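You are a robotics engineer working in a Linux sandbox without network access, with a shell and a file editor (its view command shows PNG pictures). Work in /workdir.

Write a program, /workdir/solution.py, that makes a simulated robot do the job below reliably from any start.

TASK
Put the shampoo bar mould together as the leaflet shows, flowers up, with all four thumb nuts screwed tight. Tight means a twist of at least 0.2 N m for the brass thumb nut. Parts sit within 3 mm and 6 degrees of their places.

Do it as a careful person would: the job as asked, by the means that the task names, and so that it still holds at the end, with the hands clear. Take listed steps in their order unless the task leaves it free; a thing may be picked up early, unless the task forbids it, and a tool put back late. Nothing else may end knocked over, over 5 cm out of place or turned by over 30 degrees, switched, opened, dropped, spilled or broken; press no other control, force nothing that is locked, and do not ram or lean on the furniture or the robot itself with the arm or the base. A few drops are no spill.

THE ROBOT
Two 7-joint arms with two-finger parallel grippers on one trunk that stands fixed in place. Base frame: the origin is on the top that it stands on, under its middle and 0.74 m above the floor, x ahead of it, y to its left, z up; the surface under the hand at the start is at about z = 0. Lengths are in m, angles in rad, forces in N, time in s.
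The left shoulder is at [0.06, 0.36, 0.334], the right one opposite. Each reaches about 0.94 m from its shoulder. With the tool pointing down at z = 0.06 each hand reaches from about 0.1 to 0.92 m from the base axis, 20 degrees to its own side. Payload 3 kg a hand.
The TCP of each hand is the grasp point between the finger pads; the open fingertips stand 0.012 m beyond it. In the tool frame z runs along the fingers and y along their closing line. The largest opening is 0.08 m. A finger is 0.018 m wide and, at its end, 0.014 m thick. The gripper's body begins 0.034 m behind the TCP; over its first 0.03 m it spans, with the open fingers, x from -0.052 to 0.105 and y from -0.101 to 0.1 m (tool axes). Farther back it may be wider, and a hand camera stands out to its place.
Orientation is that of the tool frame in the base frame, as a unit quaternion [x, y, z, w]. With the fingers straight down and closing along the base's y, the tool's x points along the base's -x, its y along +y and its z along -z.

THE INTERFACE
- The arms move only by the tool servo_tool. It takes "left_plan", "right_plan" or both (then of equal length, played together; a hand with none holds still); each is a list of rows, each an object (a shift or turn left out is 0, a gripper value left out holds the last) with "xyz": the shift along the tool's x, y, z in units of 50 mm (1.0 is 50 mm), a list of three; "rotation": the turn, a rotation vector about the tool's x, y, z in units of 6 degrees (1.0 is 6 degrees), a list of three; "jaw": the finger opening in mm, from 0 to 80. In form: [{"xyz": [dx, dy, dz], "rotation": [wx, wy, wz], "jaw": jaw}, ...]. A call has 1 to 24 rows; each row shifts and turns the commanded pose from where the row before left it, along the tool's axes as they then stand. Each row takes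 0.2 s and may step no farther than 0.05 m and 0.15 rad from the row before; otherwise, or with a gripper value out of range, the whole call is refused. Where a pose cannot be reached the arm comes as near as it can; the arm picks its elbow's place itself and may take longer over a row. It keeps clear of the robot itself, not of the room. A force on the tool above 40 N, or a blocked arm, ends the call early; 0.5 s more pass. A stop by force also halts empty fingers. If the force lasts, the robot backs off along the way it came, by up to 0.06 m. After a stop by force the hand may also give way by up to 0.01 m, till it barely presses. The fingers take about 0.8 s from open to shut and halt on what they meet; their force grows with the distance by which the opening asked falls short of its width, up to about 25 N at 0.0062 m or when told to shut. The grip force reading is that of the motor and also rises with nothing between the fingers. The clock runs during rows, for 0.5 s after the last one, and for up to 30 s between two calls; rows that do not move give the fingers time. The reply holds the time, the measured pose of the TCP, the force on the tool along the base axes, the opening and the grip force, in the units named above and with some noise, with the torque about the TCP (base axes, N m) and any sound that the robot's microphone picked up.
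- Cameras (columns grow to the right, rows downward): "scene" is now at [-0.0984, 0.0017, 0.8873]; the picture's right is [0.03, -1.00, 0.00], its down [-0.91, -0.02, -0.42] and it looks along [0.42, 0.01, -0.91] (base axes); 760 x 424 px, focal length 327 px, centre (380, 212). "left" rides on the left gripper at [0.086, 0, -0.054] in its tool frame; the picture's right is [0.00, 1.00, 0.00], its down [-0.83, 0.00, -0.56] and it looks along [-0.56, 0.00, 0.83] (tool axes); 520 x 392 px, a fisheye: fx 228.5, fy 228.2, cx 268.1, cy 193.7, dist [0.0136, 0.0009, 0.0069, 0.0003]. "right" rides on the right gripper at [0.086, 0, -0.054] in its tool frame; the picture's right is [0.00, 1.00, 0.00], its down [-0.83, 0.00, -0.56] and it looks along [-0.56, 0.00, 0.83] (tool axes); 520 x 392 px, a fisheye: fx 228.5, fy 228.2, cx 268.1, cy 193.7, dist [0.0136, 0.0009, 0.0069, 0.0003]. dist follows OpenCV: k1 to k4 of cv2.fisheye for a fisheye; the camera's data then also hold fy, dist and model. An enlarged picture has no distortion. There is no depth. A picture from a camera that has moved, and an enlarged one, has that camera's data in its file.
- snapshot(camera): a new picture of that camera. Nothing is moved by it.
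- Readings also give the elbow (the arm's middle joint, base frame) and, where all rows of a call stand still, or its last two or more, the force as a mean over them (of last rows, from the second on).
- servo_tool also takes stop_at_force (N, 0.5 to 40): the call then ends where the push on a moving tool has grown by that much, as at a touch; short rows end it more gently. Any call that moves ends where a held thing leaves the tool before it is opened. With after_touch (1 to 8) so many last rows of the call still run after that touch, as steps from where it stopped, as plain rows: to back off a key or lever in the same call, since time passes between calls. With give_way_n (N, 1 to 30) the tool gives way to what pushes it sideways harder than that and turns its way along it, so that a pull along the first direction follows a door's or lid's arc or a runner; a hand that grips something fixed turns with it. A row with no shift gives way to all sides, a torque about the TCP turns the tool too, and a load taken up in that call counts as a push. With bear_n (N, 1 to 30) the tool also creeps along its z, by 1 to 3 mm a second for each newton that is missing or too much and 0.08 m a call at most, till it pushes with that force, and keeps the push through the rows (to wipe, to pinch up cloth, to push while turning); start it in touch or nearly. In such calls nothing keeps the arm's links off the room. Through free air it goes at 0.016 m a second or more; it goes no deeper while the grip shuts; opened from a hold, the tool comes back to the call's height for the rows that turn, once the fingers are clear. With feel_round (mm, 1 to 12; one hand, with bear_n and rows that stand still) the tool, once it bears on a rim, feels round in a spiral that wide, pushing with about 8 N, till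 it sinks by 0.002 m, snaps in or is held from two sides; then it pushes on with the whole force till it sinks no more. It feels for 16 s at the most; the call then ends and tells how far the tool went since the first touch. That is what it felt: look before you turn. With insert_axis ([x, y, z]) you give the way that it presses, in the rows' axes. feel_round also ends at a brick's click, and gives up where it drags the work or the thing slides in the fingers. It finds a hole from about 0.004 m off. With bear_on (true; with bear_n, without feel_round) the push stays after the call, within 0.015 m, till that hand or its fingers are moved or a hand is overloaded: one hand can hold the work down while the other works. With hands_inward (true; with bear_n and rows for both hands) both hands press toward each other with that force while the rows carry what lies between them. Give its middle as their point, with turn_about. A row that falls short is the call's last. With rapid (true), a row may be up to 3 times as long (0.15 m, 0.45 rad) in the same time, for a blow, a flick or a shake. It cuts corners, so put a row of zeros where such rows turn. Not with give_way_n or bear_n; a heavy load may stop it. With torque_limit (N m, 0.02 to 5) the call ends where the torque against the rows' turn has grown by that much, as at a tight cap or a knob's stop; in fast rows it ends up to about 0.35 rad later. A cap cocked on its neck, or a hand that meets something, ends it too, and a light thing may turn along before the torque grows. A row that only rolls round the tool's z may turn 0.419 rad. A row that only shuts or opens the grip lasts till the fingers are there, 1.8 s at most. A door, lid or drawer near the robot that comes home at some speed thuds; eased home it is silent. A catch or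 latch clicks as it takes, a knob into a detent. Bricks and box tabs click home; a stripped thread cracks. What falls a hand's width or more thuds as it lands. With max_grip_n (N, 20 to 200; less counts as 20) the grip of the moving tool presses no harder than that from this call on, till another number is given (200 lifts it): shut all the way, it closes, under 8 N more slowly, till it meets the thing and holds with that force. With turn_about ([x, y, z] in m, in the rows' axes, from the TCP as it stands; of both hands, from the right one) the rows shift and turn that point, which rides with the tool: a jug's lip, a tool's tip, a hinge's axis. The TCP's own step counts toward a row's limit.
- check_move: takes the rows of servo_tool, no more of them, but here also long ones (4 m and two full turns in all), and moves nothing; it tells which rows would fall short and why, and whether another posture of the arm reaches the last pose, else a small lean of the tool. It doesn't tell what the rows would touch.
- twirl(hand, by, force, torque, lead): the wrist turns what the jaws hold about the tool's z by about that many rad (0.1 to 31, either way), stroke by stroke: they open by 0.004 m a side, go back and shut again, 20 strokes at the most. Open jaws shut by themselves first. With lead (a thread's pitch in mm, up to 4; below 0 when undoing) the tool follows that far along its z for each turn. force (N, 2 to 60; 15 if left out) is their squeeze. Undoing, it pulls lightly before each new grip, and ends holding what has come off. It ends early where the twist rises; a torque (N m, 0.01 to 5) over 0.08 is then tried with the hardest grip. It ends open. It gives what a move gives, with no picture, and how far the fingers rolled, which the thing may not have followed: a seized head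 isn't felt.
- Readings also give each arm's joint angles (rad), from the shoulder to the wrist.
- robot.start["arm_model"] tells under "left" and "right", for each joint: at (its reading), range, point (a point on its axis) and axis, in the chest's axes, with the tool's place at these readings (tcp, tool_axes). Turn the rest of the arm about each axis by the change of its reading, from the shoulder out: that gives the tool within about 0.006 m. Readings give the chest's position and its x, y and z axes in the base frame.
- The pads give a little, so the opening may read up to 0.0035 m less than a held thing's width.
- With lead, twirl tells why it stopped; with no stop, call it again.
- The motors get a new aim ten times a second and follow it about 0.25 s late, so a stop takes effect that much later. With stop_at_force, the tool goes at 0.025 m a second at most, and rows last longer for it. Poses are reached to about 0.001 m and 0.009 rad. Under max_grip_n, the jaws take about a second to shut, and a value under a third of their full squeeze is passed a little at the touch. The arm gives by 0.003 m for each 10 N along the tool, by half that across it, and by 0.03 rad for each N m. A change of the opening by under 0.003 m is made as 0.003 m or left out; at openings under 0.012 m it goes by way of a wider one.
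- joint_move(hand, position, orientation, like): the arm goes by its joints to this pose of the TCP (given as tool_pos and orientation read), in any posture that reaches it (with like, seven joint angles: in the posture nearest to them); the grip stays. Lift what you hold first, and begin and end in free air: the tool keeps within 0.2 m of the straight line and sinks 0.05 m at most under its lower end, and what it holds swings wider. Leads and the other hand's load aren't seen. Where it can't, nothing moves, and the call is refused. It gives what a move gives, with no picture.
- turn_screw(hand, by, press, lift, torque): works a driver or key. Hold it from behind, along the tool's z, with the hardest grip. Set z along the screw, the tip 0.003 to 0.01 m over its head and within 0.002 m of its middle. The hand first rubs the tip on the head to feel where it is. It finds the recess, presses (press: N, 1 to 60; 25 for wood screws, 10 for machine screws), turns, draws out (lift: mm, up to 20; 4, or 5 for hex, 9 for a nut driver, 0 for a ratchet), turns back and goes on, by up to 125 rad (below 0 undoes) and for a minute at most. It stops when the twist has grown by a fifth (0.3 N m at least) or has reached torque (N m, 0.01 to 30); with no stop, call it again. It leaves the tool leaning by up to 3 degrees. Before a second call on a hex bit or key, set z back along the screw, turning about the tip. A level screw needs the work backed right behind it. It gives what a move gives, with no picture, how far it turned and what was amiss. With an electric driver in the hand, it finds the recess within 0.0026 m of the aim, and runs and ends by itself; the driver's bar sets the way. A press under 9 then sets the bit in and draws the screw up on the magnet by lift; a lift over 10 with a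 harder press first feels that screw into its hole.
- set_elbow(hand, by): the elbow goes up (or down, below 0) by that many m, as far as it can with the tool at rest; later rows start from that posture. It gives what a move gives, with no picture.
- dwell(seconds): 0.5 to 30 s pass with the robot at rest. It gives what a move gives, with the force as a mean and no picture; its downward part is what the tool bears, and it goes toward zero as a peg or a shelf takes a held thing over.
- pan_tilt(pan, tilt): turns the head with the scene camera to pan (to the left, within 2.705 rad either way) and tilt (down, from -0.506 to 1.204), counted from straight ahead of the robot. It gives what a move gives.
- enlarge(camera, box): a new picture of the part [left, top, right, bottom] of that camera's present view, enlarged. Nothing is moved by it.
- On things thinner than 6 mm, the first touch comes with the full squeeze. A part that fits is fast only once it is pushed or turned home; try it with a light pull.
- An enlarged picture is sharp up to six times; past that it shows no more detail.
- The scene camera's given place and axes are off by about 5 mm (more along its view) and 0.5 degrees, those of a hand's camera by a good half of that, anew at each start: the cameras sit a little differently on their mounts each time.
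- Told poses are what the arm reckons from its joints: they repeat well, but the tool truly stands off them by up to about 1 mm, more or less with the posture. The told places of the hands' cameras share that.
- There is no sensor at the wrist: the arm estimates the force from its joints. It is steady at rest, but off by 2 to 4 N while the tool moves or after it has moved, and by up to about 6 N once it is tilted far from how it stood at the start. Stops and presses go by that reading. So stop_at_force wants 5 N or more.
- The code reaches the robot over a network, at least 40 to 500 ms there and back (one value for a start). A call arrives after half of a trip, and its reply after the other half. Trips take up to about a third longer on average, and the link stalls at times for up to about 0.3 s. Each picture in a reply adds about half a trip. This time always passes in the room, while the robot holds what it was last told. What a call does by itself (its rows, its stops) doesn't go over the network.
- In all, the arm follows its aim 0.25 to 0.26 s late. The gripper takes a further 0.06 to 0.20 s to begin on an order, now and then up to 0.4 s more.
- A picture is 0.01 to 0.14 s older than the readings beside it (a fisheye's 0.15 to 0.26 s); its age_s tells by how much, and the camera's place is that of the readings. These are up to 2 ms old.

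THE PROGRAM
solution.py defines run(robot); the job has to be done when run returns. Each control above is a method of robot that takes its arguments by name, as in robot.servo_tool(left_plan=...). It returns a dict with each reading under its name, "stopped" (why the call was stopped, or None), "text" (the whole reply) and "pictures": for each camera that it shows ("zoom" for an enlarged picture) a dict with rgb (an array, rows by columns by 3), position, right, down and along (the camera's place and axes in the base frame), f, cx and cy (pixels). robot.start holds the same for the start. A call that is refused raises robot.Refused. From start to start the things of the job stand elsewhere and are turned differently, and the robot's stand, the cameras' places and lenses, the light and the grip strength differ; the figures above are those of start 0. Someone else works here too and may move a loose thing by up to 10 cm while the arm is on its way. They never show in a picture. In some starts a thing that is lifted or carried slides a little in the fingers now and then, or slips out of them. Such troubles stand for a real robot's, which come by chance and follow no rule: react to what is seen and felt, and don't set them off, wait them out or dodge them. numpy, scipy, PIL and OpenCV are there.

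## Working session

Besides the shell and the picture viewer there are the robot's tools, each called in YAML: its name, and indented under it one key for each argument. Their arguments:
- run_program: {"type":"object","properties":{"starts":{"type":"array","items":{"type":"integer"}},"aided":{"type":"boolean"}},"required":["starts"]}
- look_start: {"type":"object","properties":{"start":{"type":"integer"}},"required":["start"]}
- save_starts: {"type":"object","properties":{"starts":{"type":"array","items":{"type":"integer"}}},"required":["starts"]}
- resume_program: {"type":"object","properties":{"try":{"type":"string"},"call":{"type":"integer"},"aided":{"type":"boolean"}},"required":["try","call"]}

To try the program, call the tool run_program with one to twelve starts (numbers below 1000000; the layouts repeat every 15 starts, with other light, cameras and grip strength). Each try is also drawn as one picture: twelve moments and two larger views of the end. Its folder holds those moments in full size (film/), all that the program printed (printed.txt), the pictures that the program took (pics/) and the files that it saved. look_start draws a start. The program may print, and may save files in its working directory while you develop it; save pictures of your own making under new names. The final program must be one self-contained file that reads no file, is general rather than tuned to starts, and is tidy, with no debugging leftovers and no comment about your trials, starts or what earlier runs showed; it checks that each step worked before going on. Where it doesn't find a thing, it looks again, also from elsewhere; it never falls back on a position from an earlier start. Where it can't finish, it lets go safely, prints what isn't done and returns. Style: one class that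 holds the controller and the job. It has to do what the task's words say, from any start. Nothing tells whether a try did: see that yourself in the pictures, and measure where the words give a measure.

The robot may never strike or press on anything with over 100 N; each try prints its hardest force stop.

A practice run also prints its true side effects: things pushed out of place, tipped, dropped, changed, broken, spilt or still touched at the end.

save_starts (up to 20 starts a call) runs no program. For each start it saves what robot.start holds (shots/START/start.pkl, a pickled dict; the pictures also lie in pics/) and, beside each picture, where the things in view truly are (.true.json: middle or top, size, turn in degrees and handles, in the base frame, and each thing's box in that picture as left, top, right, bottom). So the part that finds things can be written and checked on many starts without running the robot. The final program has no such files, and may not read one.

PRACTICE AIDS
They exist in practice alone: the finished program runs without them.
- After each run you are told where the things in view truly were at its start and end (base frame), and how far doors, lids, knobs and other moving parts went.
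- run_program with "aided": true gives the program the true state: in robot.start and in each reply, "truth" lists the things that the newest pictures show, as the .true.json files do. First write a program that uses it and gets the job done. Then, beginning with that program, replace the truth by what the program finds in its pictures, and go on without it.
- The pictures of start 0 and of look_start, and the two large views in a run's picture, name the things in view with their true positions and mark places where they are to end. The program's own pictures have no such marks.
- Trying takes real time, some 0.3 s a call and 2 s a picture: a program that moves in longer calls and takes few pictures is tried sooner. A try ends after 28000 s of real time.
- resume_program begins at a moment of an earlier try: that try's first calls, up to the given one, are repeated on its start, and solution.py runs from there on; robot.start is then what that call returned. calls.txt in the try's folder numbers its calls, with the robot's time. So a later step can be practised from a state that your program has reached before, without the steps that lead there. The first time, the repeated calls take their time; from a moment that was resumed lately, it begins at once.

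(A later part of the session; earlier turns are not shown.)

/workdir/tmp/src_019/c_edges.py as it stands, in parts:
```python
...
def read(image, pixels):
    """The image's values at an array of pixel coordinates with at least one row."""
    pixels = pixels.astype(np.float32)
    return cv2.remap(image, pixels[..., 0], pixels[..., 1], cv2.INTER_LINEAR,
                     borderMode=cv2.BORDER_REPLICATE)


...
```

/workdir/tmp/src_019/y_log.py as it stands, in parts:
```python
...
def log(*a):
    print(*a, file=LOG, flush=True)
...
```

```bash
cd /workdir && grep -n "measure_base" runs/022_start157/log.txt | awk 'NR%3==0' | cut -c1-170 | head -60; sed -n 1120,1182p runs/022_start157/log.txt | cut -c1-200
```

```text
159:    fit#87 v25 measure_base base [274.9 100.2   8.1  18.1  -0.1   0. ] d [ 0.1 -0.1 -0.1  0.1 -0.1 -0. ] sup 0.88 sure 0.65 n 185 truth-est [-0.9 -0.2 -0. ] yaw -0.1 
251:    fit#133 v36 measure_base base [273.8  99.3   8.3  18.4   0.    0.3] d [-0.4 -0.4  0.1  0.2  0.1  0. ] sup 0.85 sure 0.76 n 278 truth-est [ 0.2  0.9 -0.3] yaw -0.4
265:    fit#142 v39 measure_base base [274.2  99.3   8.5  18.4  -0.    0.1] d [0.6 0.2 0.3 0.1 0.  0.1] sup 0.86 sure 0.83 n 521 truth-est [-0.2  0.8 -0.4] yaw -0.4 tilt 
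302:    fit#163 v44 measure_base base [274.4  99.9   8.4  18.3  -0.1  -0.1] d [ 0.3 -0.1  0.2 -0.  -0.1  0. ] sup 0.87 sure 0.78 n 562 truth-est [-0.3  0.1 -0.3] yaw -0.3
337:    fit#182 v49 measure_base base [273.2  99.9   8.6  18.5  -0.2  -0. ] d [-0.8  0.   0.4  0.  -0.2  0.1] sup 0.86 sure 0.83 n 661 truth-est [ 0.9  0.1 -0.5] yaw -0.5
420:    fit#224 v60 measure_base base [273.4  99.2   8.1  18.5   0.   -0. ] d [-1.4 -1.1 -0.1 -0.  -0.   0.2] sup 0.83 sure 0.78 n 517 truth-est [ 0.6  0.8 -0. ] yaw -0.5
434:    fit#233 v63 measure_base base [273.6  99.6   7.9  18.4  -0.1   0.1] d [-0.2  0.1 -0.3  0.1 -0.1  0.1] sup 0.79 sure 0.74 n 906 truth-est [0.5 0.4 0.1] yaw -0.4 ti
462:    fit#244 v68 measure_base base [274.7  99.9   8.5  18.3   0.1   0.2] d [0.  0.2 0.3 0.1 0.2 0.2] sup 0.83 sure 0.79 n 611 truth-est [-0.9  0.2 -0.4] yaw -0.3 tilt 
489:    fit#255 v73 measure_base base [274.9 100.3   8.4  18.1  -0.2   0.1] d [ 1.   0.5  0.2  0.2 -0.1 -0. ] sup 0.69 sure 0.68 n 1115 truth-est [-0.9 -0.1 -0.4] yaw -0.
523:    fit#272 v78 measure_base base [275.  100.6   8.   18.    0.   -0.1] d [-0.1  0.  -0.2 -0.1  0.  -0.1] sup 0.81 sure 0.79 n 832 truth-est [-1.  -0.7  0. ] yaw -0.0
537:    fit#281 v81 measure_base base [275.  100.9   8.4  18.2   0.1  -0. ] d [-0.4  0.1  0.2 -0.   0.1 -0. ] sup 0.80 sure 0.79 n 1059 truth-est [-1.  -0.9 -0.3] yaw -0.
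569:    fit#297 v86 measure_base base [275.3 101.    8.3  18.2   0.1   0.1] d [ 0.3  0.2  0.1  0.   0.1 -0. ] sup 0.78 sure 0.66 n 855 truth-est [-1.3 -1.  -0.3] yaw -0.2
600:    fit#308 v91 measure_base base [274.6 101.2   7.9  18.3   0.   -0.1] d [-0.5  0.2 -0.3 -0.1 -0.   0.2] sup 0.85 sure 0.84 n 613 truth-est [-0.6 -1.2  0.2] yaw -0.3
614:    fit#317 v94 measure_base base [273.4 100.6   8.4  18.6  -0.3  -0.5] d [ 0.2  0.6  0.2 -0.4 -0.4  0.1] sup 0.69 sure 0.61 n 1043 truth-est [-0.1  0.1 -0.3] yaw -0.
646:    fit#333 v99 measure_base base [273.9 100.    8.   18.4  -0.1  -0.3] d [ 0.9 -0.1 -0.2 -0.2 -0.1  0.2] sup 0.83 sure 0.76 n 782 truth-est [ 0.2 -0.2  0.1] yaw -0.4
688:    fit#354 v106 measure_base base [273.1 100.7   8.5  18.4   0.1  -0.1] d [ 0.   1.3  0.3 -0.1  0.1 -0.1] sup 0.70 sure 0.70 n 769 truth-est [ 0.9 -0.8 -0.4] yaw -0.
705:    fit#362 v109 measure_base base [273.6 100.6   7.9  18.4  -0.3  -0.1] d [ 0.8 -0.1 -0.3  0.  -0.3  0.2] sup 0.78 sure 0.71 n 870 truth-est [ 0.7 -0.6  0.1] yaw -0.
725:    fit#368 v112 measure_base base [273.7 101.1   8.7  18.5  -0.3  -0.1] d [ 0.1  0.1  0.5 -0.  -0.3 -0. ] sup 0.86 sure 0.85 n 706 truth-est [ 0.6 -1.1 -0.6] yaw -0.
759:    fit#383 v117 measure_base base [273.7 101.1   7.4  18.3  -0.3  -0.4] d [-0.6  0.2 -0.8 -0.3 -0.4  0.1] sup 0.73 sure 0.70 n 804 truth-est [-0.4 -1.4  0.7] yaw -0.
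771:    fit#392 v120 measure_base base [271.6 103.3   6.5  16.8  -0.3  -0.1] d [-1.3  0.6 -1.7  0.  -0.3 -1. ] sup 0.73 sure 0.73 n 775 truth-est [-0.3 -1.3  0.5] yaw 0.2
785:    fit#401 v123 measure_base base [271.5 103.5   6.5  16.7  -0.3  -0.1] d [-0.3  0.3 -1.7  0.  -0.3 -0. ] sup 0.75 sure 0.75 n 790 truth-est [-0.2 -1.4  0.6] yaw 0.3
798:    fit#410 v126 measure_base base [270.7 102.8   6.8  16.6  -0.3  -0.2] d [-0.6 -0.5 -1.4 -0.1 -0.3 -0.1] sup 0.76 sure 0.72 n 1024 truth-est [-0.4 -0.9  0.2] yaw 0.
817:    fit#416 v129 measure_base base [272.1 101.6   6.8  16.2  -0.2  -0.3] d [ 0.6 -0.4 -1.4 -0.2 -0.3 -0. ] sup 0.66 sure 0.58 n 885 truth-est [-1.8  1.3  0.2] yaw 0.8
857:    fit#422 v136 measure_base base [272.9 102.4   7.   16.3  -0.3  -0.1] d [-0.3  0.1 -1.2 -0.  -0.3  0.2] sup 0.74 sure 0.70 n 891 truth-est [-1.7  0.6  0. ] yaw 0.7
906:    fit#431 v145 measure_base base [271.6 103.4   5.6  16.3  -0.3  -0.2] d [-1.9  0.5 -2.6 -0.1 -0.3  0.3] sup 0.71 sure 0.65 n 1083 truth-est [-0.4 -0.4  1.5] yaw -0
919:    fit#440 v148 measure_base base [272.5 103.2   6.7  16.5  -0.2  -0.1] d [-0.1  0.1 -1.5 -0.  -0.3  0. ] sup 0.69 sure 0.59 n 757 truth-est [-0.3 -0.2  0.3] yaw -0.
932:    fit#449 v151 measure_base base [272.6 102.8   6.4  16.6  -0.3  -0.1] d [-0.7 -0.6 -1.8 -0.  -0.3 -0.2] sup 0.65 sure 0.53 n 876 truth-est [-0.3  0.2  0.7] yaw 0.4
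946:    fit#458 v154 measure_base base [272.5 102.9   5.8  16.9  -0.4  -0.2] d [-0.8 -0.4 -2.4 -0.1 -0.4 -0.1] sup 0.72 sure 0.68 n 1092 truth-est [-0.1  0.1  1.2] yaw 0.
965:    fit#464 v157 measure_base base [272.5 102.8   6.8  17.1  -0.1  -0.3] d [-0.  -0.  -1.4 -0.3 -0.2  0.2] sup 0.71 sure 0.62 n 1052 truth-est [-0.3  0.   0.2] yaw -0
985:    fit#470 v160 measure_base base [270.7 101.6   8.2  18.2  -0.2  -0.3] d [-0.5 -0.5  0.  -0.3 -0.3  0.6] sup 0.72 sure 0.71 n 954 truth-est [ 1.6  2.2 -1.2] yaw -1.
1069:    fit#498 v172 measure_base base [271.5 105.5   9.2  17.3  -0.3   0.2] d [-0.2  0.6  1.   0.2 -0.2  0. ] sup 0.72 sure 0.69 n 708 truth-est [-0.3 -1.3 -2.2] yaw -0
1082:    fit#507 v175 measure_base base [271.3 104.7   5.8  17.4  -0.1  -0.1] d [-0.1 -0.2 -2.4 -0.1 -0.1  0. ] sup 0.81 sure 0.78 n 888 truth-est [-0.3 -0.8  1.2] yaw -0
1099:    fit#513 v178 measure_base base [271.8 105.1   9.2  16.9  -0.2  -0. ] d [ 0.3 -0.3  1.   0.  -0.2  0.1] sup 0.63 sure 0.51 n 509 truth-est [-0.7 -1.1 -2.2] yaw 0.
1148:    fit#519 v187 measure_base base [271.5 104.3   8.   17.1  -0.   -0. ] d [-0.6 -0.4 -0.2 -0.  -0.  -0. ] sup 0.22 sure 0.24 n 519 truth-est [-31.5  33.6  -1. ] yaw
1180:    fit#526 v197 measure_base base [241.1 138.4   8.8  -4.8  -0.1  -0.1] d [ 1.   0.1  0.6 -0.1 -0.1 -0.6] sup 0.42 sure 0.46 n 568 truth-est [-4.   6.6 -1.7] yaw -3
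1211:    fit#532 v207 measure_base base [237.1 145.5   7.8  -8.7   0.    0.1] d [-0.5 -0.1 -0.4  0.1 -0.  -0.1] sup 0.31 sure 0.26 n 588 truth-est [-0.1  1.6 -0.8] yaw -2
1228:    fit#538 v214 measure_base base [237.8 149.1   7.3 -12.4  -0.    0.2] d [ 0.6  1.9 -0.9  0.2 -0.1 -1.2] sup 0.45 sure 0.37 n 605 truth-est [ 1.2  0.1 -0.2] yaw -0
1259:    fit#544 v224 measure_base base [239.3 150.3   7.9 -14.2   0.1   0.2] d [-0.3  1.6 -0.3  0.2  0.  -1.4] sup 0.43 sure 0.38 n 618 truth-est [ 1.6 -0.2 -0.8] yaw -0
1290:    fit#550 v234 measure_base base [242.6 152.5   8.  -16.2  -0.4   0.3] d [ 1.1  2.  -0.2  0.1 -0.5 -1.2] sup 0.58 sure 0.56 n 647 truth-est [-1.2 -0.4 -0.9] yaw 0.
1320:    fit#558 v241 measure_base base [260.  185.1   6.5 -22.7  -1.    0.2] d [-0.5  0.2 -1.7 -0.2 -1.  -0.1] sup 0.75 sure 0.70 n 1363 truth-est [-0.2 -1.3  0.6] yaw -
  632 996.6s servo r [ 344.8  206.4  103.5 -132.     0.3   -0. ] w 34.2 F [ 0.   1.8 -0.9] T [-0.06, 0.23, -0.03]  
  633 997.4s servo r [ 345.4  207.5  103.7 -133.1   -0.3   -0.1] w 34.2 F [-0.5  1.7 -1.2] T [-0.2, 0.24, 0.06] {'stop_at_force': 10} 
## free t 997 nut [0.344, 0.207, 0.095] 42.0 [0.088, 0.102] bar 1 [0.074, 0.087] base [17.0]
  635 998.7s servo r [ 345.3  207.3  103.7 -133.    -0.3    0. ] w 24.3 F [-0.2  1.6 -1.1] T [-0.24, 0.19, 0.02]  
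  636 1002.9s servo r [344.  207.  103.5  12.6   0.2   0. ] w 24.3 F [-4.2 -0.5 -0.2] T [-0.03, 0.11, -0.13] {'torque_limit': 0.24} 
  637 1006.7s servo r [ 345.3  207.1  104.1 -132.4   -0.4    0.1] w 34.2 F [-1.4  1.2 -1.4] T [-0.2, -0.09, -0.01]  
  638 1007.5s servo r [ 345.6  207.   104.2 -133.    -0.    -0.3] w 34.2 F [-1.5  1.7 -1.2] T [-0.21, -0.05, 0.02] {'stop_at_force': 10} 
## free t 1008 nut [0.344, 0.207, 0.094] 168.0 [0.087, 0.101] bar 1 [0.074, 0.087] base [17.0]
  640 1008.7s servo r [ 345.3  207.   104.  -133.     0.4    0.3] w 25.1 F [ 0.2  3.  -1.4] T [-0.3, -0.21, 0.02]  
  641 1012.9s servo r [344.6 206.8 103.8  13.   -0.    0.2] w 25.1 F [-2.9  0.3 -0.9] T [0.1, 0.05, 0.04] {'torque_limit': 0.24} 
  642 1016.5s servo r [ 345.1  206.6  103.8 -132.1    0.1   -0.2] w 33.8 F [-1.7  0.7 -0.9] T [-0.14, -0.07, -0.02]  
  643 1017.3s servo r [ 345.2  206.5  103.5 -133.3    0.4    0.2] w 33.8 F [-2.   0.1 -1.8] T [-0.08, -0.2, 0.04] {'stop_at_force': 10} 
## free t 1017 nut [0.344, 0.207, 0.094] -68.0 [0.086, 0.101] bar 1 [0.074, 0.089] base [17.0]
  645 1018.6s servo r [ 345.   206.7  103.7 -133.3    0.4    0.2] w 24.7 F [-2.2  0.3 -1.6] T [-0.1, -0.2, 0.05]  
  646 1020.4s servo r [ 345.6  206.9  103.7 -173.8    0.1    0. ] w 24.3 F [-0.7  1.5 -0.8] T [-0.34, 0.03, -0.21] {'torque_limit': 0.24} STOP stopped in row 4 (right hand): the torque grew by the amo
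  647 1024.3s servo r [ 345.4  206.5  103.9 -132.5    0.2    0.2] w 33.4 F [-0.8  1.6 -0.8] T [-0.1, 0.29, -0.22]  
  648 1025.1s servo r [ 345.2  206.8  104.  -132.5   -0.2   -0.2] w 33.4 F [-0.8  0.9 -1. ] T [-0.02, 0.05, -0.04] {'stop_at_force': 10} 
## met t 1025 nut [0.345, 0.205, 0.094] -135.0 [0.086, 0.101] bar 1 [0.074, 0.088] base [-5.0]
  650 1026.4s servo r [ 345.4  206.8  103.9 -132.8   -0.2   -0.2] w 24.3 F [-0.5  0.9 -0.9] T [-0.08, -0.07, -0.02]  
  651 1027.3s servo r [ 345.5  206.9  103.9 -134.6   -0.1    0.2] w 24.3 F [-1.   1.7 -0.5] T [-0.3, 0.0, 0.05] {'torque_limit': 0.24} STOP stopped in row 2 (right hand): the torque grew by the amount
  652 1030.9s servo r [ 345.7  207.   104.  -132.6    0.1   -0.2] w 33.4 F [-1.8  1.6 -1.4] T [-0.08, 0.25, 0.01]  
  653 1031.7s servo r [ 344.5  206.9  104.1 -132.7   -0.3    0.1] w 33.4 F [-0.9  0.3 -1.1] T [0.01, 0.18, 0.05] {'stop_at_force': 10} 
## met t 1032 nut [0.344, 0.206, 0.094] -137.0 [0.086, 0.101] bar 1 [0.074, 0.088] base [-4.0]
  655 1032.9s servo r [ 344.6  206.8  104.  -132.8   -0.2    0.2] w 24.3 F [-1.   0.3 -0.7] T [-0.02, 0.21, 0.01]  
  656 1033.8s servo r [ 344.7  206.9  104.  -138.2   -0.2    0.4] w 24.3 F [-1.1  0.9 -1. ] T [-0.25, -0.23, 0.1] {'torque_limit': 0.24} STOP stopped in row 2 (right hand): the torque grew by the amou
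  657 1037.4s servo r [ 344.8  207.2  103.7 -132.1   -0.1    0.3] w 33.8 F [-0.8  1.6 -1.1] T [-0.12, -0.02, -0.05]  
  658 1038.2s servo r [ 345.5  207.4  103.6 -133.    -0.2    0.2] w 33.8 F [-0.8  2.1 -1. ] T [-0.19, -0.07, -0.1] {'stop_at_force': 10} 
## met t 1038 nut [0.344, 0.206, 0.094] -139.0 [0.086, 0.101] bar 1 [0.074, 0.088] base [-4.0]
    fit#519 v187 measure_base base [271.5 104.3   8.   17.1  -0.   -0. ] d [-0.6 -0.4 -0.2 -0.  -0.  -0. ] sup 0.22 sure 0.24 n 519 truth-est [-31.5  33.6  -1. ] yaw -21.1 tilt 1
MISHAP the base isn't where it was [([0.145, 0.221, 0.09], -96.0, 1), ([0.134, 0.069, 0.09], 12.0, 1), ([0.344, 0.206, 0.094], -139.0, 1), ([0.333, 0.055, 0.095], -135.0, 1)]
  661 1040.1s servo r [ 344.4  205.9  210.6 -133.    -0.1    0.2] w 33.8 F [-0.8  0.8 -1.5] T [-0.23, 0.0, -0.07]  
  662 1044.7s joint r [ 533.9 -386.7  598.4    2.4    4.6    9.1] w 33.8 F [ 0.   1.3 -0.6] T [-0.17, 0.34, 0.26]  
    fit#520 v188,189,190,191 find_base base [263.1 108.7   8.2  19.3   0.1  -0.2] d [-9.   4.  -0.  -0.2 -0.   2.2] sup 0.14 sure 0.13 n 2419 truth-est [-23.1  29.1  -1.1] yaw -23.3 tilt 1
    fit#521 v188,189,190,191 find_base base [240.7 138.2   6.7  -4.2  -0.8   0.1] d [ 4.7  0.2 -1.5  0.  -0.8 -1.2] sup 0.76 sure 0.74 n 2209 truth-est [-0.1 -0.2  0.3] yaw 0.2 tilt 1
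SURVEY missing []
  668 1053.5s joint r [ 344.6  207.1  210.1 -132.8   -0.     0.1] w 33.8 F [-0.9  0.1 -0.8] T [-0.03, 0.06, 0.05]  
  669 1054.7s servo r [ 345.1  206.3  136.7 -132.8   -0.     0.1] w 33.8 F [ 0.   0.8 -1.2] T [-0.15, 0.11, 0.09]  
    fit#522 v192 measure_base base [240.  137.7   6.5  -4.3  -0.5   0.1] d [-0.6 -0.5 -1.7  0.1 -0.5 -0.1] sup 0.65 sure 0.56 n 720 truth-est [0.3 0.3 0.6] yaw 0.3 tilt 1
    fit#523 v192 measure_seated thumb nut [344.9 206.1  86.7  -4.3  -0.5  -0.1] d [-0.   0.1 -2.  -0.2 -0.  -0. ] sup 0.70 sure 0.55 n 49 truth-est [-0.8 -0.1  0.3] yaw 45.3 tilt 1
    proud 0.8
  671 1057.6s servo r [ 344.9  205.8  100.6 -132.8   -0.     0.1] w 33.8 F [-1.4  0.3  0.4] T [-0.3, -0.07, 0.01] {'stop_at_force': 10} 
    fit#524 v193 measure_base base [240.1 138.3   7.5  -4.3  -0.2   0. ] d [ 0.   0.6 -0.7 -0.  -0.2  0.1] sup 0.64 sure 0.62 n 567 truth-est [ 0.1 -0.3 -0.5] yaw 0.3 tilt 1
    fit#525 v193 measure_seated thumb nut [345.1 206.9  86.5  -4.3  -1.    0.5] d [-0.2  0.1 -2.8  0.4 -0.9  0. ] sup 0.87 sure 0.78 n 49 truth-est [-0.9 -0.9  0.5] yaw 45.3 tilt 1
    proud 0.2
  673 1058.8s servo r [ 344.8  206.4  100.7 -132.8   -0.     0.1] w 33.8 F [-1.3  0.1 -0.1] T [-0.28, -0.12, 0.07] {'stop_at_force': 10} 
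  674 1059.8s servo r [ 344.9  206.5  100.9 -132.9   -0.     0.1] w 24.7 F [-1.4  0.6  0. ] T [-0.29, -0.17, 0.06]  
  675 1060.9s servo r [ 345.9  206.   100.9 -141.1   -0.1    0.6] w 24.3 F [-0.3  2.5 -0.9] T [-0.57, 0.02, 0.08] {'torque_limit': 0.24} STOP stopped in row 3 (right hand): the torque grew by the amou
  676 1064.5s servo r [ 345.5  206.4  101.2 -132.5    0.     0.5] w 33.4 F [-1.3  1.6 -1.6] T [-0.18, 0.16, -0.27]  
  677 1065.3s servo r [ 345.6  206.3  101.1 -133.3   -0.1   -0.3] w 33.4 F [-1.6  2.1 -1.4] T [-0.31, 0.11, -0.17] {'stop_at_force': 10} 
## met t 1065 nut [0.348, 0.204, 0.094] -144.0 [0.086, 0.101] bar 1 [0.075, 0.088] base [-7.0]
  679 1066.6s servo r [ 346.1  206.1  101.2 -133.3   -0.    -0.3] w 24.7 F [-0.3  1.2 -1.1] T [-0.3, 0.22, -0.24]  
  680 1067.7s servo r [ 345.4  205.6  101.6 -143.4    0.1    0.1] w 24.3 F [-0.4  1.5 -1.3] T [-0.27, -0.09, 0.01] {'torque_limit': 0.24} STOP stopped in row 3 (right hand): the torque grew by the amo
  681 1071.2s servo r [ 345.5  205.3  101.1 -132.5   -0.     0.1] w 33.8 F [-1.8 -0.1 -0.8] T [0.0, -0.18, 0.06]  
  682 1072.0s servo r [ 345.5  207.1  102.5 -132.9   -0.     0.1] w 33.8 F [-1.3 -1.1 -1.4] T [-0.03, -0.06, 0.0] {'stop_at_force': 10} 
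## met t 1072 nut [0.347, 0.204, 0.094] -146.0 [0.087, 0.101] bar 1 [0.075, 0.088] base [-8.0]
  684 1073.2s servo r [ 345.   207.1  102.2 -133.5   -0.     0.1] w 25.1 F [-1.  -0.8 -1.2] T [-0.02, 0.03, -0.11]  
  685 1074.3s servo r [ 345.2  206.9  102.2 -147.     0.2    0.1] w 24.3 F [-0.6  1.3 -1.5] T [-0.2, -0.02, -0.01] {'torque_limit': 0.24} STOP stopped in row 3 (right hand): the torque grew by the amo
  686 1077.9s servo r [ 345.1  207.3  102.3 -132.7    0.2    0.2] w 34.6 F [-1.2  1.8 -1.4] T [-0.3, -0.04, 0.01]  
  687 1078.7s servo r [ 345.   206.   101.4 -132.8   -0.1   -0.2] w 34.6 F [-1.2  2.1 -1.3] T [-0.34, 0.12, 0.01] {'stop_at_force': 10} 
## met t 1079 nut [0.346, 0.206, 0.094] -148.0 [0.087, 0.101] bar 1 [0.075, 0.088] base [-8.0]
    fit#526 v197 measure_base base [241.1 138.4   8.8  -4.8  -0.1  -0.1] d [ 1.   0.1  0.6 -0.1 -0.1 -0.6] sup 0.42 sure 0.46 n 568 truth-est [-4.   6.6 -1.7] yaw -3.2 tilt 1
MISHAP the base isn't where it was [([0.149, 0.235, 0.09], -101.0, 1), ([0.126, 0.085, 0.09], 8.0, 1), ([0.346, 0.206, 0.094], -148.0, 1), ([0.324, 0.055, 0.095], -139.0, 1)]
  690 1080.5s servo r [ 345.4  205.2  209.9 -132.8   -0.1   -0. ] w 34.6 F [-1.6  1.5 -0.9] T [-0.3, 0.08, -0.23]  
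```

View /workdir/runs/022_start157/film.png

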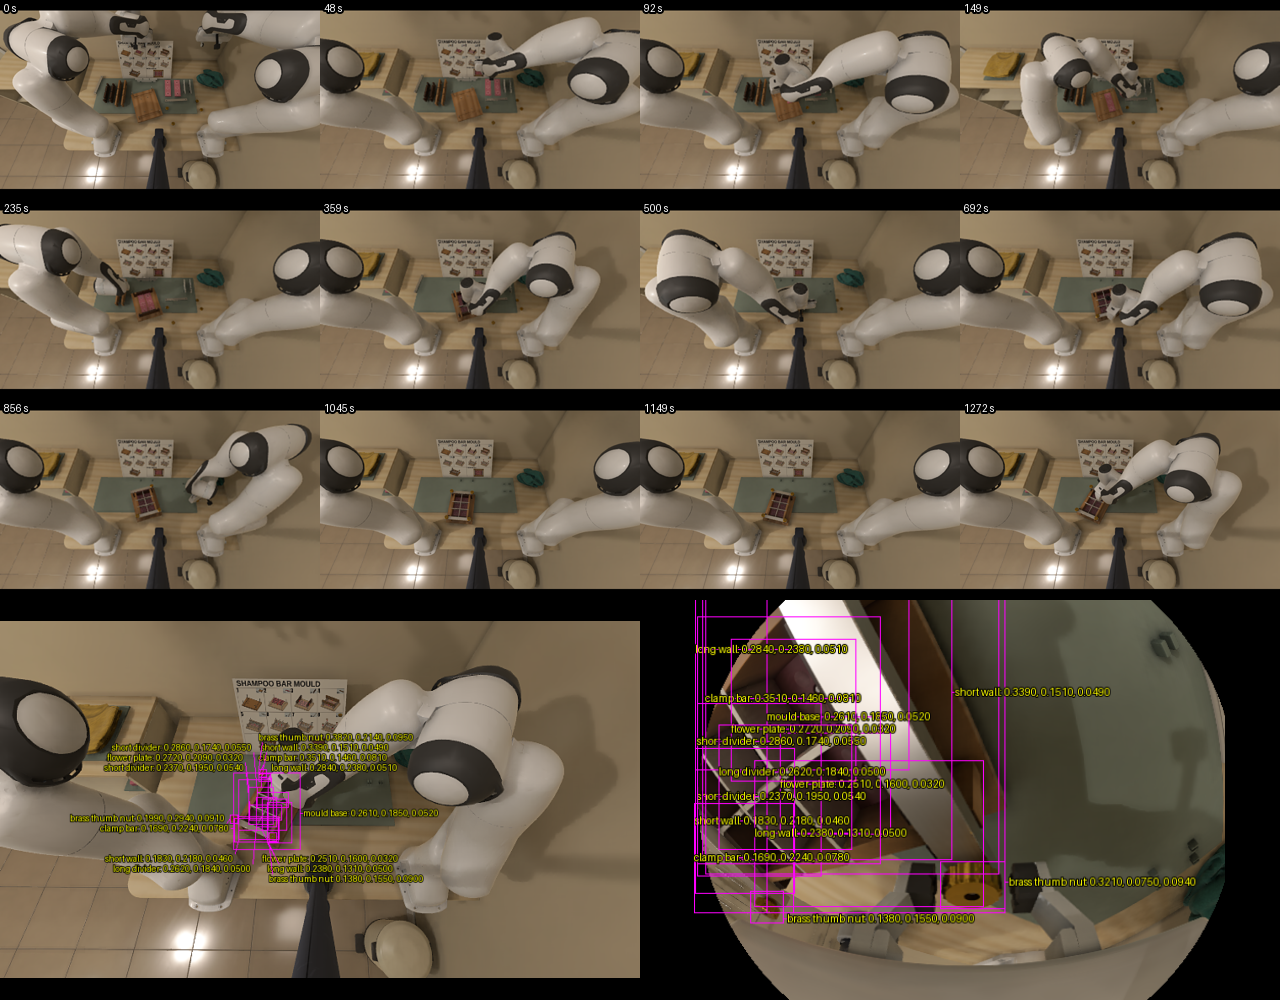

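```bash
cd /workdir && cat > tmp/tw.py <<'EOF'
import re,glob,sys
for run in sorted(glob.glob('runs/%s_start*'%sys.argv[1])):
    L=open(run+'/log.txt').read().split('\n'); out='';prev=None;last=None;pr=None
    print(run)
    for i,l in enumerate(L):
        if l.strip().startswith('proud'): pr=l.split()[1]
        if 'torque_limit' in l:
            yaw=lambda s: float(re.search(r'\[(.*?)\]',s)[1].split()[3])
            tz=lambda s: float(re.search(r'T \[(.*?)\]',s)[1].split(',')[2])
            k=i-1
            while ' servo ' not in L[k]: k-=1
            rolled=(yaw(L[k])-yaw(l)+10)%360-10; dt=tz(l)-tz(L[k]); hand=l.split()[3]
            if not out: out='%s h%s'%(hand,pr)
        m=re.match(r'## (\w+) t \d+ nut \[.*?\] (\S+) \[(\S+),.*base \[(.*)\]',l)
        if m:
            y=float(m[2])-float(m[4] or 0); d='?' if last is None else '%.0f'%((last-y+10)%360-10); last=y
            out+='  %s%.0f>%s'%(m[1][0],rolled,d)
        if l.startswith('DONE screw'):
            if out: print('   ',out,' end h',pr)
            out='';last=None
EOF
python tmp/tw.py 022; python tmp/tw.py 019 | grep -A4 "13[689]"
```

```text
runs/022_start150
runs/022_start152
    l h0.8  m21>?  f214>234  m85>60  m18>1  m15>2  end h -0.3
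    r h0.3  m47>?  f95>111  m76>113  m39>106  m32>26  end h -0.6
    r h0.6  f214>?  f215>229  m144>127  m1>3  m3>2  end h -0.3
    r h0.9  m118>?  m115>212  m115>163  end h -0.0
runs/022_start155
    l h0.4  m170>?  m190>237  m55>143  end h -0.3
    l h0.6  f214>?  m213>224  m1>13  m0>1  end h -0.3
    r h0.8  f214>?  f214>238  m119>147  m16>2  m10>-2  end h -0.7
    r h0.0  m118>?  m48>46  m1>1  end h -0.0
runs/022_start156
    r h0.6  f96>?  f95>118  f95>121  f95>117  m14>11  m22>2  m21>1  end h -0.3
    r h0.3  f214>?  m89>121  m24>0  m23>0  end h -0.1
    l h0.6  f214>?  m190>170  m6>2  m20>2  end h -0.3
    l h0.6  f214>?  m79>173  m60>104  m44>0  end h -0.2
runs/022_start157
    r h0.8  f214>?  m23>116  m164>184  m1>3  end h -0.5
    r h0.4  f214>?  m75>129  m21>-1  m2>0  end h -0.2
    r h0.4  f214>?  f214>234  f214>236  m40>45  m2>3  m5>2  m8>2  m10>1  m14>2  m18>0  m7>0  m18>1  m2>1  m3>1  m1>-1  m2>0  m3>2  m1>0  end h 0.3
runs/022_start158
    l h0.6  f214>?  m62>68  m10>1  m14>1  end h -0.0
    l h0.3  f214>?  m64>122  m1>0  m0>0  end h -0.0
    r h0.5  f214>?  m130>161  m12>3  m14>2  end h -0.1
    r h0.5  f214>?  m210>233  m42>32  m3>0  end h -0.1
runs/022_start159
    r h0.4  f214>?  f214>237  m40>49  m18>1  m61>2  end h -0.2
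    r h1.0  f214>?  f214>224  m40>19  m3>0  m2>0  end h 0.0
    l h0.4  f214>?  m140>133  m9>2  m45>1  end h -0.2
    l h0.2  m30>?  m181>226  m50>48  end h -0.5
runs/022_start160
    l h0.6  f214>?  m197>205  m14>10  m1>1  end h -0.3
    l h0.5  f214>?  f214>227  m18>14  m1>0  m1>1  end h -0.1
    r h0.7  f215>?  m125>148  m7>1  m7>1  end h -0.1
    r h0.6  m110>?  m2>30  m5>0  end h 0.3
runs/022_start161
runs/022_start162
    l h0.7  f214>?  m162>168  m1>1  m1>2  end h -0.2
    r h0.4  f215>?  m13>75  m8>0  m8>0  end h 0.2
    r h0.7  f214>?  m19>118  m132>220  m13>27  end h -0.4
    r h0.8  f214>?  f214>235  m46>55  m2>-1  m2>1  end h -0.2
runs/022_start163
runs/022_start164
    r h0.5  f215>?  m176>202  m7>3  m10>2  end h -0.1
    r h1.0  f214>?  m200>233  m2>42  m3>0  end h -0.0
    l h0.8  f214>?  m214>224  m2>15  m13>2  end h -0.3
    l h0.4  f214>?  m4>97  m15>70  m6>0  end h -0.2
runs/019_start136Traceback (most recent call last):
  File "/workdir/tmp/tw.py", line 17, in <module>
    out+='  %s%.0f>%s'%(m[1][0],rolled,d)
                                ^^^^^^
NameError: name 'rolled' is not defined
```

```bash
cd /workdir && grep -n "MISHAP" runs/022_start161/log.txt | cut -c1-100; awk '/DONE screw/{f=1} f' runs/022_start161/log.txt | grep -v "find_part\|^      [a-z]" | cut -c1-230 | head -120
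```

```text
85:MISHAP the flower plate isn't where it was [([0.441, -0.043, 0.013], -6.0, 0), ([0.437, -0.152, 0
223:MISHAP the arm was held up on its way [([0.297, 0.099, 0.033], 172.0, 0), ([0.448, -0.094, 0.013
582:MISHAP the hand was held up on its way [([0.468, 0.502, 0.014], 161.0, 0), ([0.317, -0.153, 0.01
744:MISHAP the hand was held up on its way [([0.299, -0.027, 0.015], -128.0, 0), ([0.192, -0.1, 0.00
798:MISHAP the thumb nut isn't seen in the hand [([0.213, 0.219, 0.113], -140.0, 170), ([0.192, -0.1
811:MISHAP the thumb nut isn't seen in the hand [([0.211, 0.218, 0.205], -140.0, 170), ([0.192, -0.1
819:MISHAP no thumb nut is found that can be taken [([0.538, -0.386, 0.592], 116.0, 150), ([0.192, -
826:MISHAP no thumb nut is found that can be taken [([0.538, -0.386, 0.592], 116.0, 150), ([0.192, -
833:MISHAP no thumb nut is found that can be taken [([0.538, -0.386, 0.592], 116.0, 150), ([0.192, -
DONE screw thumb nut fitted 12 call 378 t 536 real 178 s
TAKE thumb nut [298.8 -27.    8.2   0.   -0.    0. ] right grip [ 0.   0.  14.5 90.   0.   0. ] roll 0 cost 4.0 open 40/40 drop 0.0 goal [213.4 213.7  86.9  -8.6  -0.    0.1]
  379 537.8s servo l [191.2  63.1 210.1   7.3   0.    0. ] w 34.3 F [-1.6 -0.4 -0.3] T [0.0, -0.08, -0.03]  
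  380 541.0s joint l [533.9 387.3 598.4  -2.4   4.6  -8.8] w 34.3 F [0.4 1.2 0.9] T [-0.09, -0.04, -0.06]  
  381 544.4s joint r [299.  -27.1 210.6  89.8   0.1   0.1] w 25.9 F [ 0.5  3.1 -0.2] T [-0.36, 0.14, -0.09]  
  382 545.9s servo r [299.5 -27.1  83.   89.8   0.2   0.1] w 48.1 F [0.8 1.  1.2] T [-0.25, 0.23, 0.1]  
    fit#360 v116 measure_loose thumb nut [299.7 -27.4   8.3   0.   -0.    0. ] d [ 0.9 -0.5  0.   0.  -0.  -0. ] sup 0.58 sure 0.40 n 46 truth-est [-0.7  0.4 -0.3] yaw 52.0 tilt 0
    fit#361 v116 measure_loose thumb nut [299.6 -27.5   8.3  -0.   -0.    0. ] d [ 9.9 -0.   0.1  0.  -0.  -0. ] sup 0.61 sure 0.45 n 46 truth-est [-0.6  0.5 -0.3] yaw 52.0 tilt 0
    fit#362 v116 measure_loose thumb nut [299.6 -27.5   8.3   0.   -0.    0. ] d [ 5.  -0.1  0.   0.  -0.   0. ] sup 0.59 sure 0.43 n 46 truth-est [-0.6  0.5 -0.3] yaw 52.0 tilt 0
    fit#363 v116 measure_loose thumb nut [299.7 -27.5   8.3  -0.   -0.    0. ] d [-5. -0.  0.  0. -0. -0.] sup 0.60 sure 0.44 n 45 truth-est [-0.7  0.5 -0.3] yaw 52.0 tilt 0
    fit#364 v116 measure_loose thumb nut [299.8 -27.5   8.3  -0.   -0.    0. ] d [-9.9 -0.   0.   0.  -0.  -0. ] sup 0.60 sure 0.44 n 45 truth-est [-0.8  0.5 -0.3] yaw 52.0 tilt 0
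  384 547.5s servo r [299.7 -27.9  47.6  89.8   0.2   0.1] w 40.0 F [-0.5  1.3 -0.3] T [-0.17, -0.11, -0.05]  
    fit#365 v117 measure_loose thumb nut [299.8 -28.    8.3   0.   -0.    0. ] d [ 0.1 -0.6  0.  -0.  -0.  -0. ] sup 0.89 sure 0.86 n 49 truth-est [-0.8  1.  -0.3] yaw 52.0 tilt 0
    fit#366 v117 measure_loose thumb nut [299.8 -28.    8.3  -0.   -0.   -0. ] d [ 0.1 -0.5  0.  -0.  -0.  -0. ] sup 0.87 sure 0.84 n 49 truth-est [-0.8  1.  -0.3] yaw 52.0 tilt 0
  386 549.2s servo r [300.1 -28.1  22.7  89.8   0.1   0.1] w 40.0 F [2.2 2.2 0.1] T [-0.25, 0.32, -0.03] {'stop_at_force': 8} 
  387 550.4s servo r [300.  -28.   22.9  89.8   0.2   0.1] w 24.3 F [ 1.4  0.8 -1. ] T [-0.15, 0.2, -0.09]  
  388 551.7s servo r [300.2 -27.9  37.9  89.8   0.2   0.1] w 24.3 F [ 1.1  2.  -1.6] T [-0.25, 0.17, -0.1] {'stop_at_force': 15} 
  389 552.9s servo r [299.6 -28.4  82.9  89.8   0.    0. ] w 0.0 F [ 0.8  2.2 -0.7] T [-0.21, 0.07, -0.14]  STOP stopped in row 2 (right hand): the held thing left the tool; the commanded pose is now the measured one
MISHAP the hand was held up on its way [([0.299, -0.027, 0.015], -128.0, 0), ([0.192, -0.1, 0.007], 158.0, 0), ([0.19, 0.063, 0.095], -45.0, 1), ([0.2, -0.165, 0.007], 92.0, 0)]
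  390 554.0s servo r [299.6 -28.3  82.8  89.8   0.    0. ] w 5.9 F [ 0.8  2.2 -0.8] T [-0.21, 0.07, -0.13]  
  391 555.2s servo r [300.  -28.5 210.6  89.8  -0.1  -0.1] w 5.9 F [0.1 1.2 0. ] T [-0.3, 0.1, -0.07]  
  392 558.0s joint r [ 533.7 -387.   598.9    2.5    4.3    8.9] w 5.9 F [1.6 2.7 0.2] T [-0.41, 0.12, -0.04]  
    fit#367 v118,119,120,121 find_base base [301.7 125.3   8.4  -7.9  -0.6   0.3] d [ 0.5  1.8  0.2  0.2 -0.7  0.6] sup 0.86 sure 0.82 n 2062 truth-est [-1.1 -0.1 -0.4] yaw -0.1 tilt 1
SURVEY missing []
TAKE thumb nut [267.4  -6.9   8.2   0.    0.   -0. ] right grip [  0.    0.   14.5 105.    0.    0. ] roll 0 cost 2.2 open 40/40 drop 0.0 goal [212.1 214.3  86.2  -7.9  -0.6   0.3]
  398 563.3s joint r [267.3  -7.1 209.9 104.8   0.2   0. ] w 5.9 F [ 1.5  1.4 -0.3] T [-0.15, 0.18, 0.0]  
  399 564.9s servo r [267.2  -6.9  83.  104.8   0.2   0. ] w 48.3 F [ 0.3  1.8 -1.1] T [-0.34, -0.03, -0.04]  
    fit#371 v122 measure_loose thumb nut [270.3 -10.6   8.3  -0.    0.1   0.1] d [ 2.9 -3.8  0.1  0.1  0.1 -0. ] sup 0.70 sure 0.70 n 47 truth-est [-2.3  4.6 -0.3] yaw 50.0 tilt 180
  401 566.4s servo r [270.8 -10.9  48.6 104.8   0.2   0. ] w 40.5 F [ 0.8  1.6 -0.3] T [-0.24, 0.19, 0.04]  
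    fit#372 v123 measure_loose thumb nut [270.  -10.5   8.   -0.   -0.   -0.1] d [-0.3  0.1 -0.2 -0.2 -0.1  0. ] sup 0.74 sure 0.74 n 49 truth-est [-2.   4.5 -0. ] yaw 50.0 tilt 180
    fit#373 v123 measure_loose thumb nut [270.  -10.5   8.   -0.   -0.   -0.1] d [-0.2  0.1 -0.2 -0.2 -0.1  0. ] sup 0.72 sure 0.72 n 49 truth-est [-2.   4.5 -0. ] yaw 50.0 tilt 180
  403 568.3s servo r [270.7 -11.   22.5 104.8   0.2   0. ] w 40.5 F [1.1 1.8 0.7] T [-0.32, 0.15, -0.01] {'stop_at_force': 8} 
  404 569.3s servo r [270.8 -10.9  22.6 104.8   0.2   0. ] w 25.1 F [1.2 1.8 0.8] T [-0.31, 0.14, -0.02]  
  405 570.6s servo r [270.4 -10.8  37.7 104.8   0.2   0. ] w 25.1 F [ 0.1  1.9 -1.4] T [-0.3, 0.02, -0.28] {'stop_at_force': 15} 
  406 571.5s servo r [270.4 -10.8  83.2 104.8   0.2   0. ] w 25.1 F [ 0.3  2.2 -1.7] T [-0.37, 0.1, 0.03]  
  407 572.7s servo r [270.4 -11.  210.6 104.8   0.2   0. ] w 25.1 F [ 1.5  2.  -2.1] T [-0.39, 0.19, -0.07]  
  408 574.5s joint r [212.2 214.5 209.9  97.1  -0.   -0.7] w 25.1 F [ 1.4  0.6 -0.8] T [-0.07, 0.16, -0.2]  
    fit#374 v124 measure_base base [301.8 125.5   7.6  -7.9   0.    0.1] d [ 0.1  0.2 -0.6  0.1  0.   0.1] sup 0.71 sure 0.68 n 856 truth-est [-1.8 -0.4  0.5] yaw -0.1 tilt 1
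    fit#375 v124 measure_held thumb nut [212.6 215.3 194.1  -7.9  -0.7  -0.1] d [-0.7 -0.3  1.3 -0.1  0.3 -0. ] sup 0.46 sure 0.45 n 47 truth-est [-1.5  4.7  1.9] yaw 49.9 tilt 179
    fit#376 v124 measure_held thumb nut [212.5 216.6 193.1  -7.9  -0.7  -0.2] d [-2.  -0.4  2.3 -0.1  0.5 -0. ] sup 0.51 sure 0.48 n 46 truth-est [-1.5  3.3  2.9] yaw 49.9 tilt 179
  410 576.3s servo r [212.8 213.1 120.4  97.1  -0.5  -0.2] w 25.1 F [ 0.9  1.8 -1. ] T [-0.31, 0.14, -0.16]  
    fit#377 v125 measure_base base [301.8 125.    8.   -8.   -0.2   0. ] d [ 0.1 -0.5 -0.2  0.  -0.2 -0.1] sup 0.70 sure 0.67 n 928 truth-est [-1.7 -0.   0.1] yaw -0.0 tilt 1
    fit#378 v125 measure_held thumb nut [213.1 213.9 104.8  -7.9   0.    0.4] d [-0.6 -0.3  1.1 -0.1  0.2 -0. ] sup 0.52 sure 0.50 n 47 truth-est [-1.1  4.2  1.2] yaw 49.9 tilt 179
    fit#379 v125 measure_held thumb nut [213.  215.  103.9  -7.9  -0.1   0.1] d [-1.7 -0.4  2.  -0.1  0.5  0. ] sup 0.53 sure 0.50 n 46 truth-est [-1.   3.   2.1] yaw 49.9 tilt 179
  412 577.4s servo r [212.9 213.3 116.9  97.1  -0.5  -0.2] w 25.1 F [ 0.5  2.6 -0.1] T [-0.43, 0.1, -0.05]  
  413 578.7s servo r [213.5 214.1 111.9  97.   -0.6  -0.3] w 25.1 F [ 0.1  1.9 -0.8] T [-0.27, 0.0, -0.04] {'stop_at_force': 9} STOP stopped in row 4 (right hand): the force on the tool changed by as much as was asked; the command
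    fit#380 v126 measure_base base [301.8 125.6   8.2  -8.   -0.3   0.1] d [-0.1  0.6 -0.   0.  -0.3  0. ] sup 0.69 sure 0.68 n 881 truth-est [-1.6 -0.6 -0.1] yaw -0.0 tilt 1
    fit#381 v126 measure_held thumb nut [213.3 215.2  96.5  -8.   -0.6  -1. ] d [-1.   0.2  0.9  0.   1.7  0. ] sup 0.37 sure 0.35 n 47 truth-est [-0.2  3.6  1.5] yaw 49.0 tilt 168
    fit#382 v126 measure_held thumb nut [213.5 213.3  98.3  -7.7  -3.3 -10.8] d [ 1.   0.2 -1.   0.1 11.9  0. ] sup 0.57 sure 0.46 n 44 truth-est [-0.3  4.4 -0.2] yaw 48.7 tilt 168
  415 581.2s servo r [211.9 217.  109.9  97.1  -0.2  -0.4] w 25.1 F [ 0.6 -0.1  6.9] T [-0.1, 0.09, -0.1] {'bear_n': 8} 
    fit#383 v127 measure_base base [301.8 125.4   8.   -8.   -0.2  -0. ] d [-0.  -0.2 -0.2 -0.1 -0.2 -0.1] sup 0.69 sure 0.68 n 836 truth-est [-0.6 -0.4  0. ] yaw 0.0 tilt 1
    fit#384 v127 measure_held thumb nut [212.1 215.4  96.5  -7.7  -3.3 -11.1] d [ 0.8 -0.1 -0.1 -0.  -0.   0. ] sup 0.52 sure 0.52 n 44 truth-est [-0.9  5.3 -0.3] yaw 47.7 tilt 162
    fit#385 v127 measure_held thumb nut [212.1 215.3  96.5  -7.7  -3.4 -11.1] d [ 0.8 -0.1 -0.2 -0.1  0.   0. ] sup 0.52 sure 0.52 n 44 truth-est [-0.9  5.3 -0.4] yaw 47.7 tilt 162
  417 583.7s servo r [212.1 217.6 108.8  97.1  -0.4  -0.3] w 25.1 F [-1.6  1.9  7.2] T [-0.09, 0.08, -0.14] {'bear_n': 8} 
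    fit#386 v128 measure_base base [301.8 125.2   7.9  -8.1  -0.2  -0. ] d [ 0.1 -0.2 -0.3 -0.  -0.2 -0.1] sup 0.67 sure 0.65 n 796 truth-est [-0.7 -0.2  0.2] yaw 0.1 tilt 1
    fit#387 v128 measure_held thumb nut [211.9 217.4  95.   -7.5  -4.  -13.6] d [-0.7  0.2  0.2  0.   2.7  0. ] sup 0.51 sure 0.52 n 43 truth-est [-0.6  3.9  0.2] yaw 45.5 tilt 156
    fit#388 v128 measure_held thumb nut [212.1 216.3  95.5  -7.4  -4.4 -15.2] d [ 0.4  0.  -0.3 -0.   4.3  0. ] sup 0.54 sure 0.51 n 42 truth-est [-0.9  4.8 -0.3] yaw 45.4 tilt 156
  419 586.1s servo r [213.9 215.6 109.4  97.1  -0.7  -0.3] w 25.1 F [-2.6  8.5  7.2] T [-0.17, 0.18, -0.14] {'bear_n': 8} 
    fit#389 v129 measure_base base [302.1 124.8   8.   -8.   -0.3   0. ] d [ 0.3 -0.4 -0.2  0.  -0.3  0.1] sup 0.66 sure 0.65 n 847 truth-est [-0.9 -0.8  0.1] yaw 0.0 tilt 1
    fit#390 v129 measure_held thumb nut [213.7 215.5  95.6  -7.5  -4.  -13.5] d [-0.7  0.1  0.2 -0.   2.9 -0. ] sup 0.46 sure 0.44 n 42 truth-est [-0.4  3.9  0.6] yaw 45.5 tilt 156
    fit#391 v129 measure_held thumb nut [213.9 214.1  96.3  -7.3  -4.5 -15.4] d [ 0.7  0.1 -0.5  0.   4.9  0. ] sup 0.47 sure 0.45 n 42 truth-est [-0.6  5.  -0.1] yaw 45.3 tilt 156
  421 587.4s servo r [214.8 211.5 114.7  97.1  -0.1  -0.2] w 25.1 F [ 0.6  2.1 -0.4] T [-0.32, 0.25, -0.16]  
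  422 588.8s servo r [214.2 212.  117.9  97.2 -14.8  -0.4] w 25.1 F [ 1.1  0.8 -0.7] T [-0.21, 0.14, -0.16]  
    fit#392 v130 measure_base base [302.3 125.2   7.9  -7.8  -0.4   0.2] d [ 0.2  0.4 -0.3  0.2 -0.4  0.2] sup 0.68 sure 0.64 n 765 truth-est [-1.  -1.1  0.1] yaw -0.2 tilt 1
    fit#393 v130 measure_held thumb nut [213.4 215.7 105.7  -7.9   0.3   3.1] d [-1.5  0.3 -0.7  0.  -0.   0. ] sup 0.37 sure 0.37 n 43 truth-est [-0.3  3.7  0.4] yaw 47.9 tilt 170
    fit#394 v130 measure_held thumb nut [213.5 214.8 105.9  -7.9   0.1   2.5] d [-0.6  0.3 -1.2  0.   0.5 -0. ] sup 0.42 sure 0.42 n 43 truth-est [-0.5  4.5  0.1] yaw 47.9 tilt 170
MISHAP the thumb nut isn't seen in the hand [([0.213, 0.219, 0.113], -140.0, 170), ([0.192, -0.1, 0.007], 158.0, 0), ([0.19, 0.062, 0.095], -45.0, 1), ([0.2, -0.165, 0.007], 92.0, 0)]
  424 590.2s servo r [214.  210.8 209.3  97.2 -14.7  -0.4] w 25.1 F [ 0.7  1.4 -1. ] T [-0.22, 0.1, -0.1]  
  425 593.5s joint r [ 533.8 -385.6  597.8    2.3    4.7    8.8] w 25.1 F [ 1.3  1.5 -0.5] T [-0.21, 0.18, -0.04]  
    fit#395 v131,132,133,134 find_base base [301.8 125.    8.4  -7.9  -0.6   0.3] d [-0.5 -0.2  0.2  0.2 -0.7 -0.1] sup 0.86 sure 0.81 n 2067 truth-est [-0.3 -0.9 -0.3] yaw -0.1 tilt 1
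SURVEY missing []
  431 599.0s joint r [212.4 210.9 210.4  97.5 -15.   -0.6] w 25.1 F [ 0.9  1.2 -0.6] T [-0.12, 0.19, -0.11]  
    fit#398 v135 measure_base base [301.9 125.2   7.9  -7.8  -0.1   0. ] d [ 0.1  0.1 -0.3  0.  -0.1  0.1] sup 0.78 sure 0.77 n 647 truth-est [-0.9 -1.1  0.1] yaw -0.2 tilt 1
    fit#399 v135 measure_held thumb nut [212.  213.7 197.1  -7.7  -0.3   1.5] d [-0.3  0.   0.  -0.   1.9  0. ] sup 0.39 sure 0.39 n 43 truth-est [-0.9  4.5  0.9] yaw 47.7 tilt 170
    fit#400 v135 measure_held thumb nut [212.2 212.3 197.4  -7.7  -0.9  -0.6] d [ 1.1  0.  -0.6 -0.   4.   0. ] sup 0.42 sure 0.40 n 42 truth-est [-1.1  5.6  0.6] yaw 47.7 tilt 170
MISHAP the thumb nut isn't seen in the hand [([0.211, 0.218, 0.205], -140.0, 170), ([0.192, -0.1, 0.007], 158.0, 0), ([0.19, 0.062, 0.095], -45.0, 1), ([0.2, -0.165, 0.007], 92.0, 0)]
  433 602.0s joint r [ 533.8 -388.2  599.     2.2    4.7    8.9] w 24.6 F [0.9 1.9 0.2] T [-0.16, 0.12, 0.07]  
    fit#401 v136,137,138,139 find_base base [301.8 125.1   8.4  -7.9  -0.6   0.3] d [-0.1 -0.1  0.2  0.2 -0.7 -0.1] sup 0.86 sure 0.82 n 2065 truth-est [-0.3 -0.9 -0.3] yaw -0.1 tilt 1
SURVEY missing []
MISHAP no thumb nut is found that can be taken [([0.538, -0.386, 0.592], 116.0, 150), ([0.192, -0.1, 0.007], 158.0, 0), ([0.19, 0.062, 0.095], -45.0, 1), ([0.2, -0.165, 0.007], 92.0, 0)]
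    fit#404 v140,141,142,143 find_base base [301.8 125.    8.4  -7.9  -0.6   0.3] d [-0.  -0.   0.2  0.2 -0.7 -0. ] sup 0.86 sure 0.82 n 2067 truth-est [-0.3 -0.9 -0.3] yaw -0.1 tilt 1
SURVEY missing []
MISHAP no thumb nut is found that can be taken [([0.538, -0.386, 0.592], 116.0, 150), ([0.192, -0.1, 0.007], 158.0, 0), ([0.19, 0.062, 0.095], -45.0, 1), ([0.2, -0.165, 0.007], 92.0, 0)]
    fit#407 v144,145,146,147 find_base base [301.8 125.    8.4  -7.9  -0.7   0.3] d [ 0.  -0.   0.2  0.2 -0.7 -0. ] sup 0.86 sure 0.82 n 2067 truth-est [-0.3 -0.9 -0.3] yaw -0.1 tilt 1
SURVEY missing []
MISHAP no thumb nut is found that can be taken [([0.538, -0.386, 0.592], 116.0, 150), ([0.192, -0.1, 0.007], 158.0, 0), ([0.19, 0.062, 0.095], -45.0, 1), ([0.2, -0.165, 0.007], 92.0, 0)]
DONE fill thumb nut fitted 12 call 448 t 602 real 301 s
DONE clear_away  fitted 12 call 448 t 602 real 0 s
```

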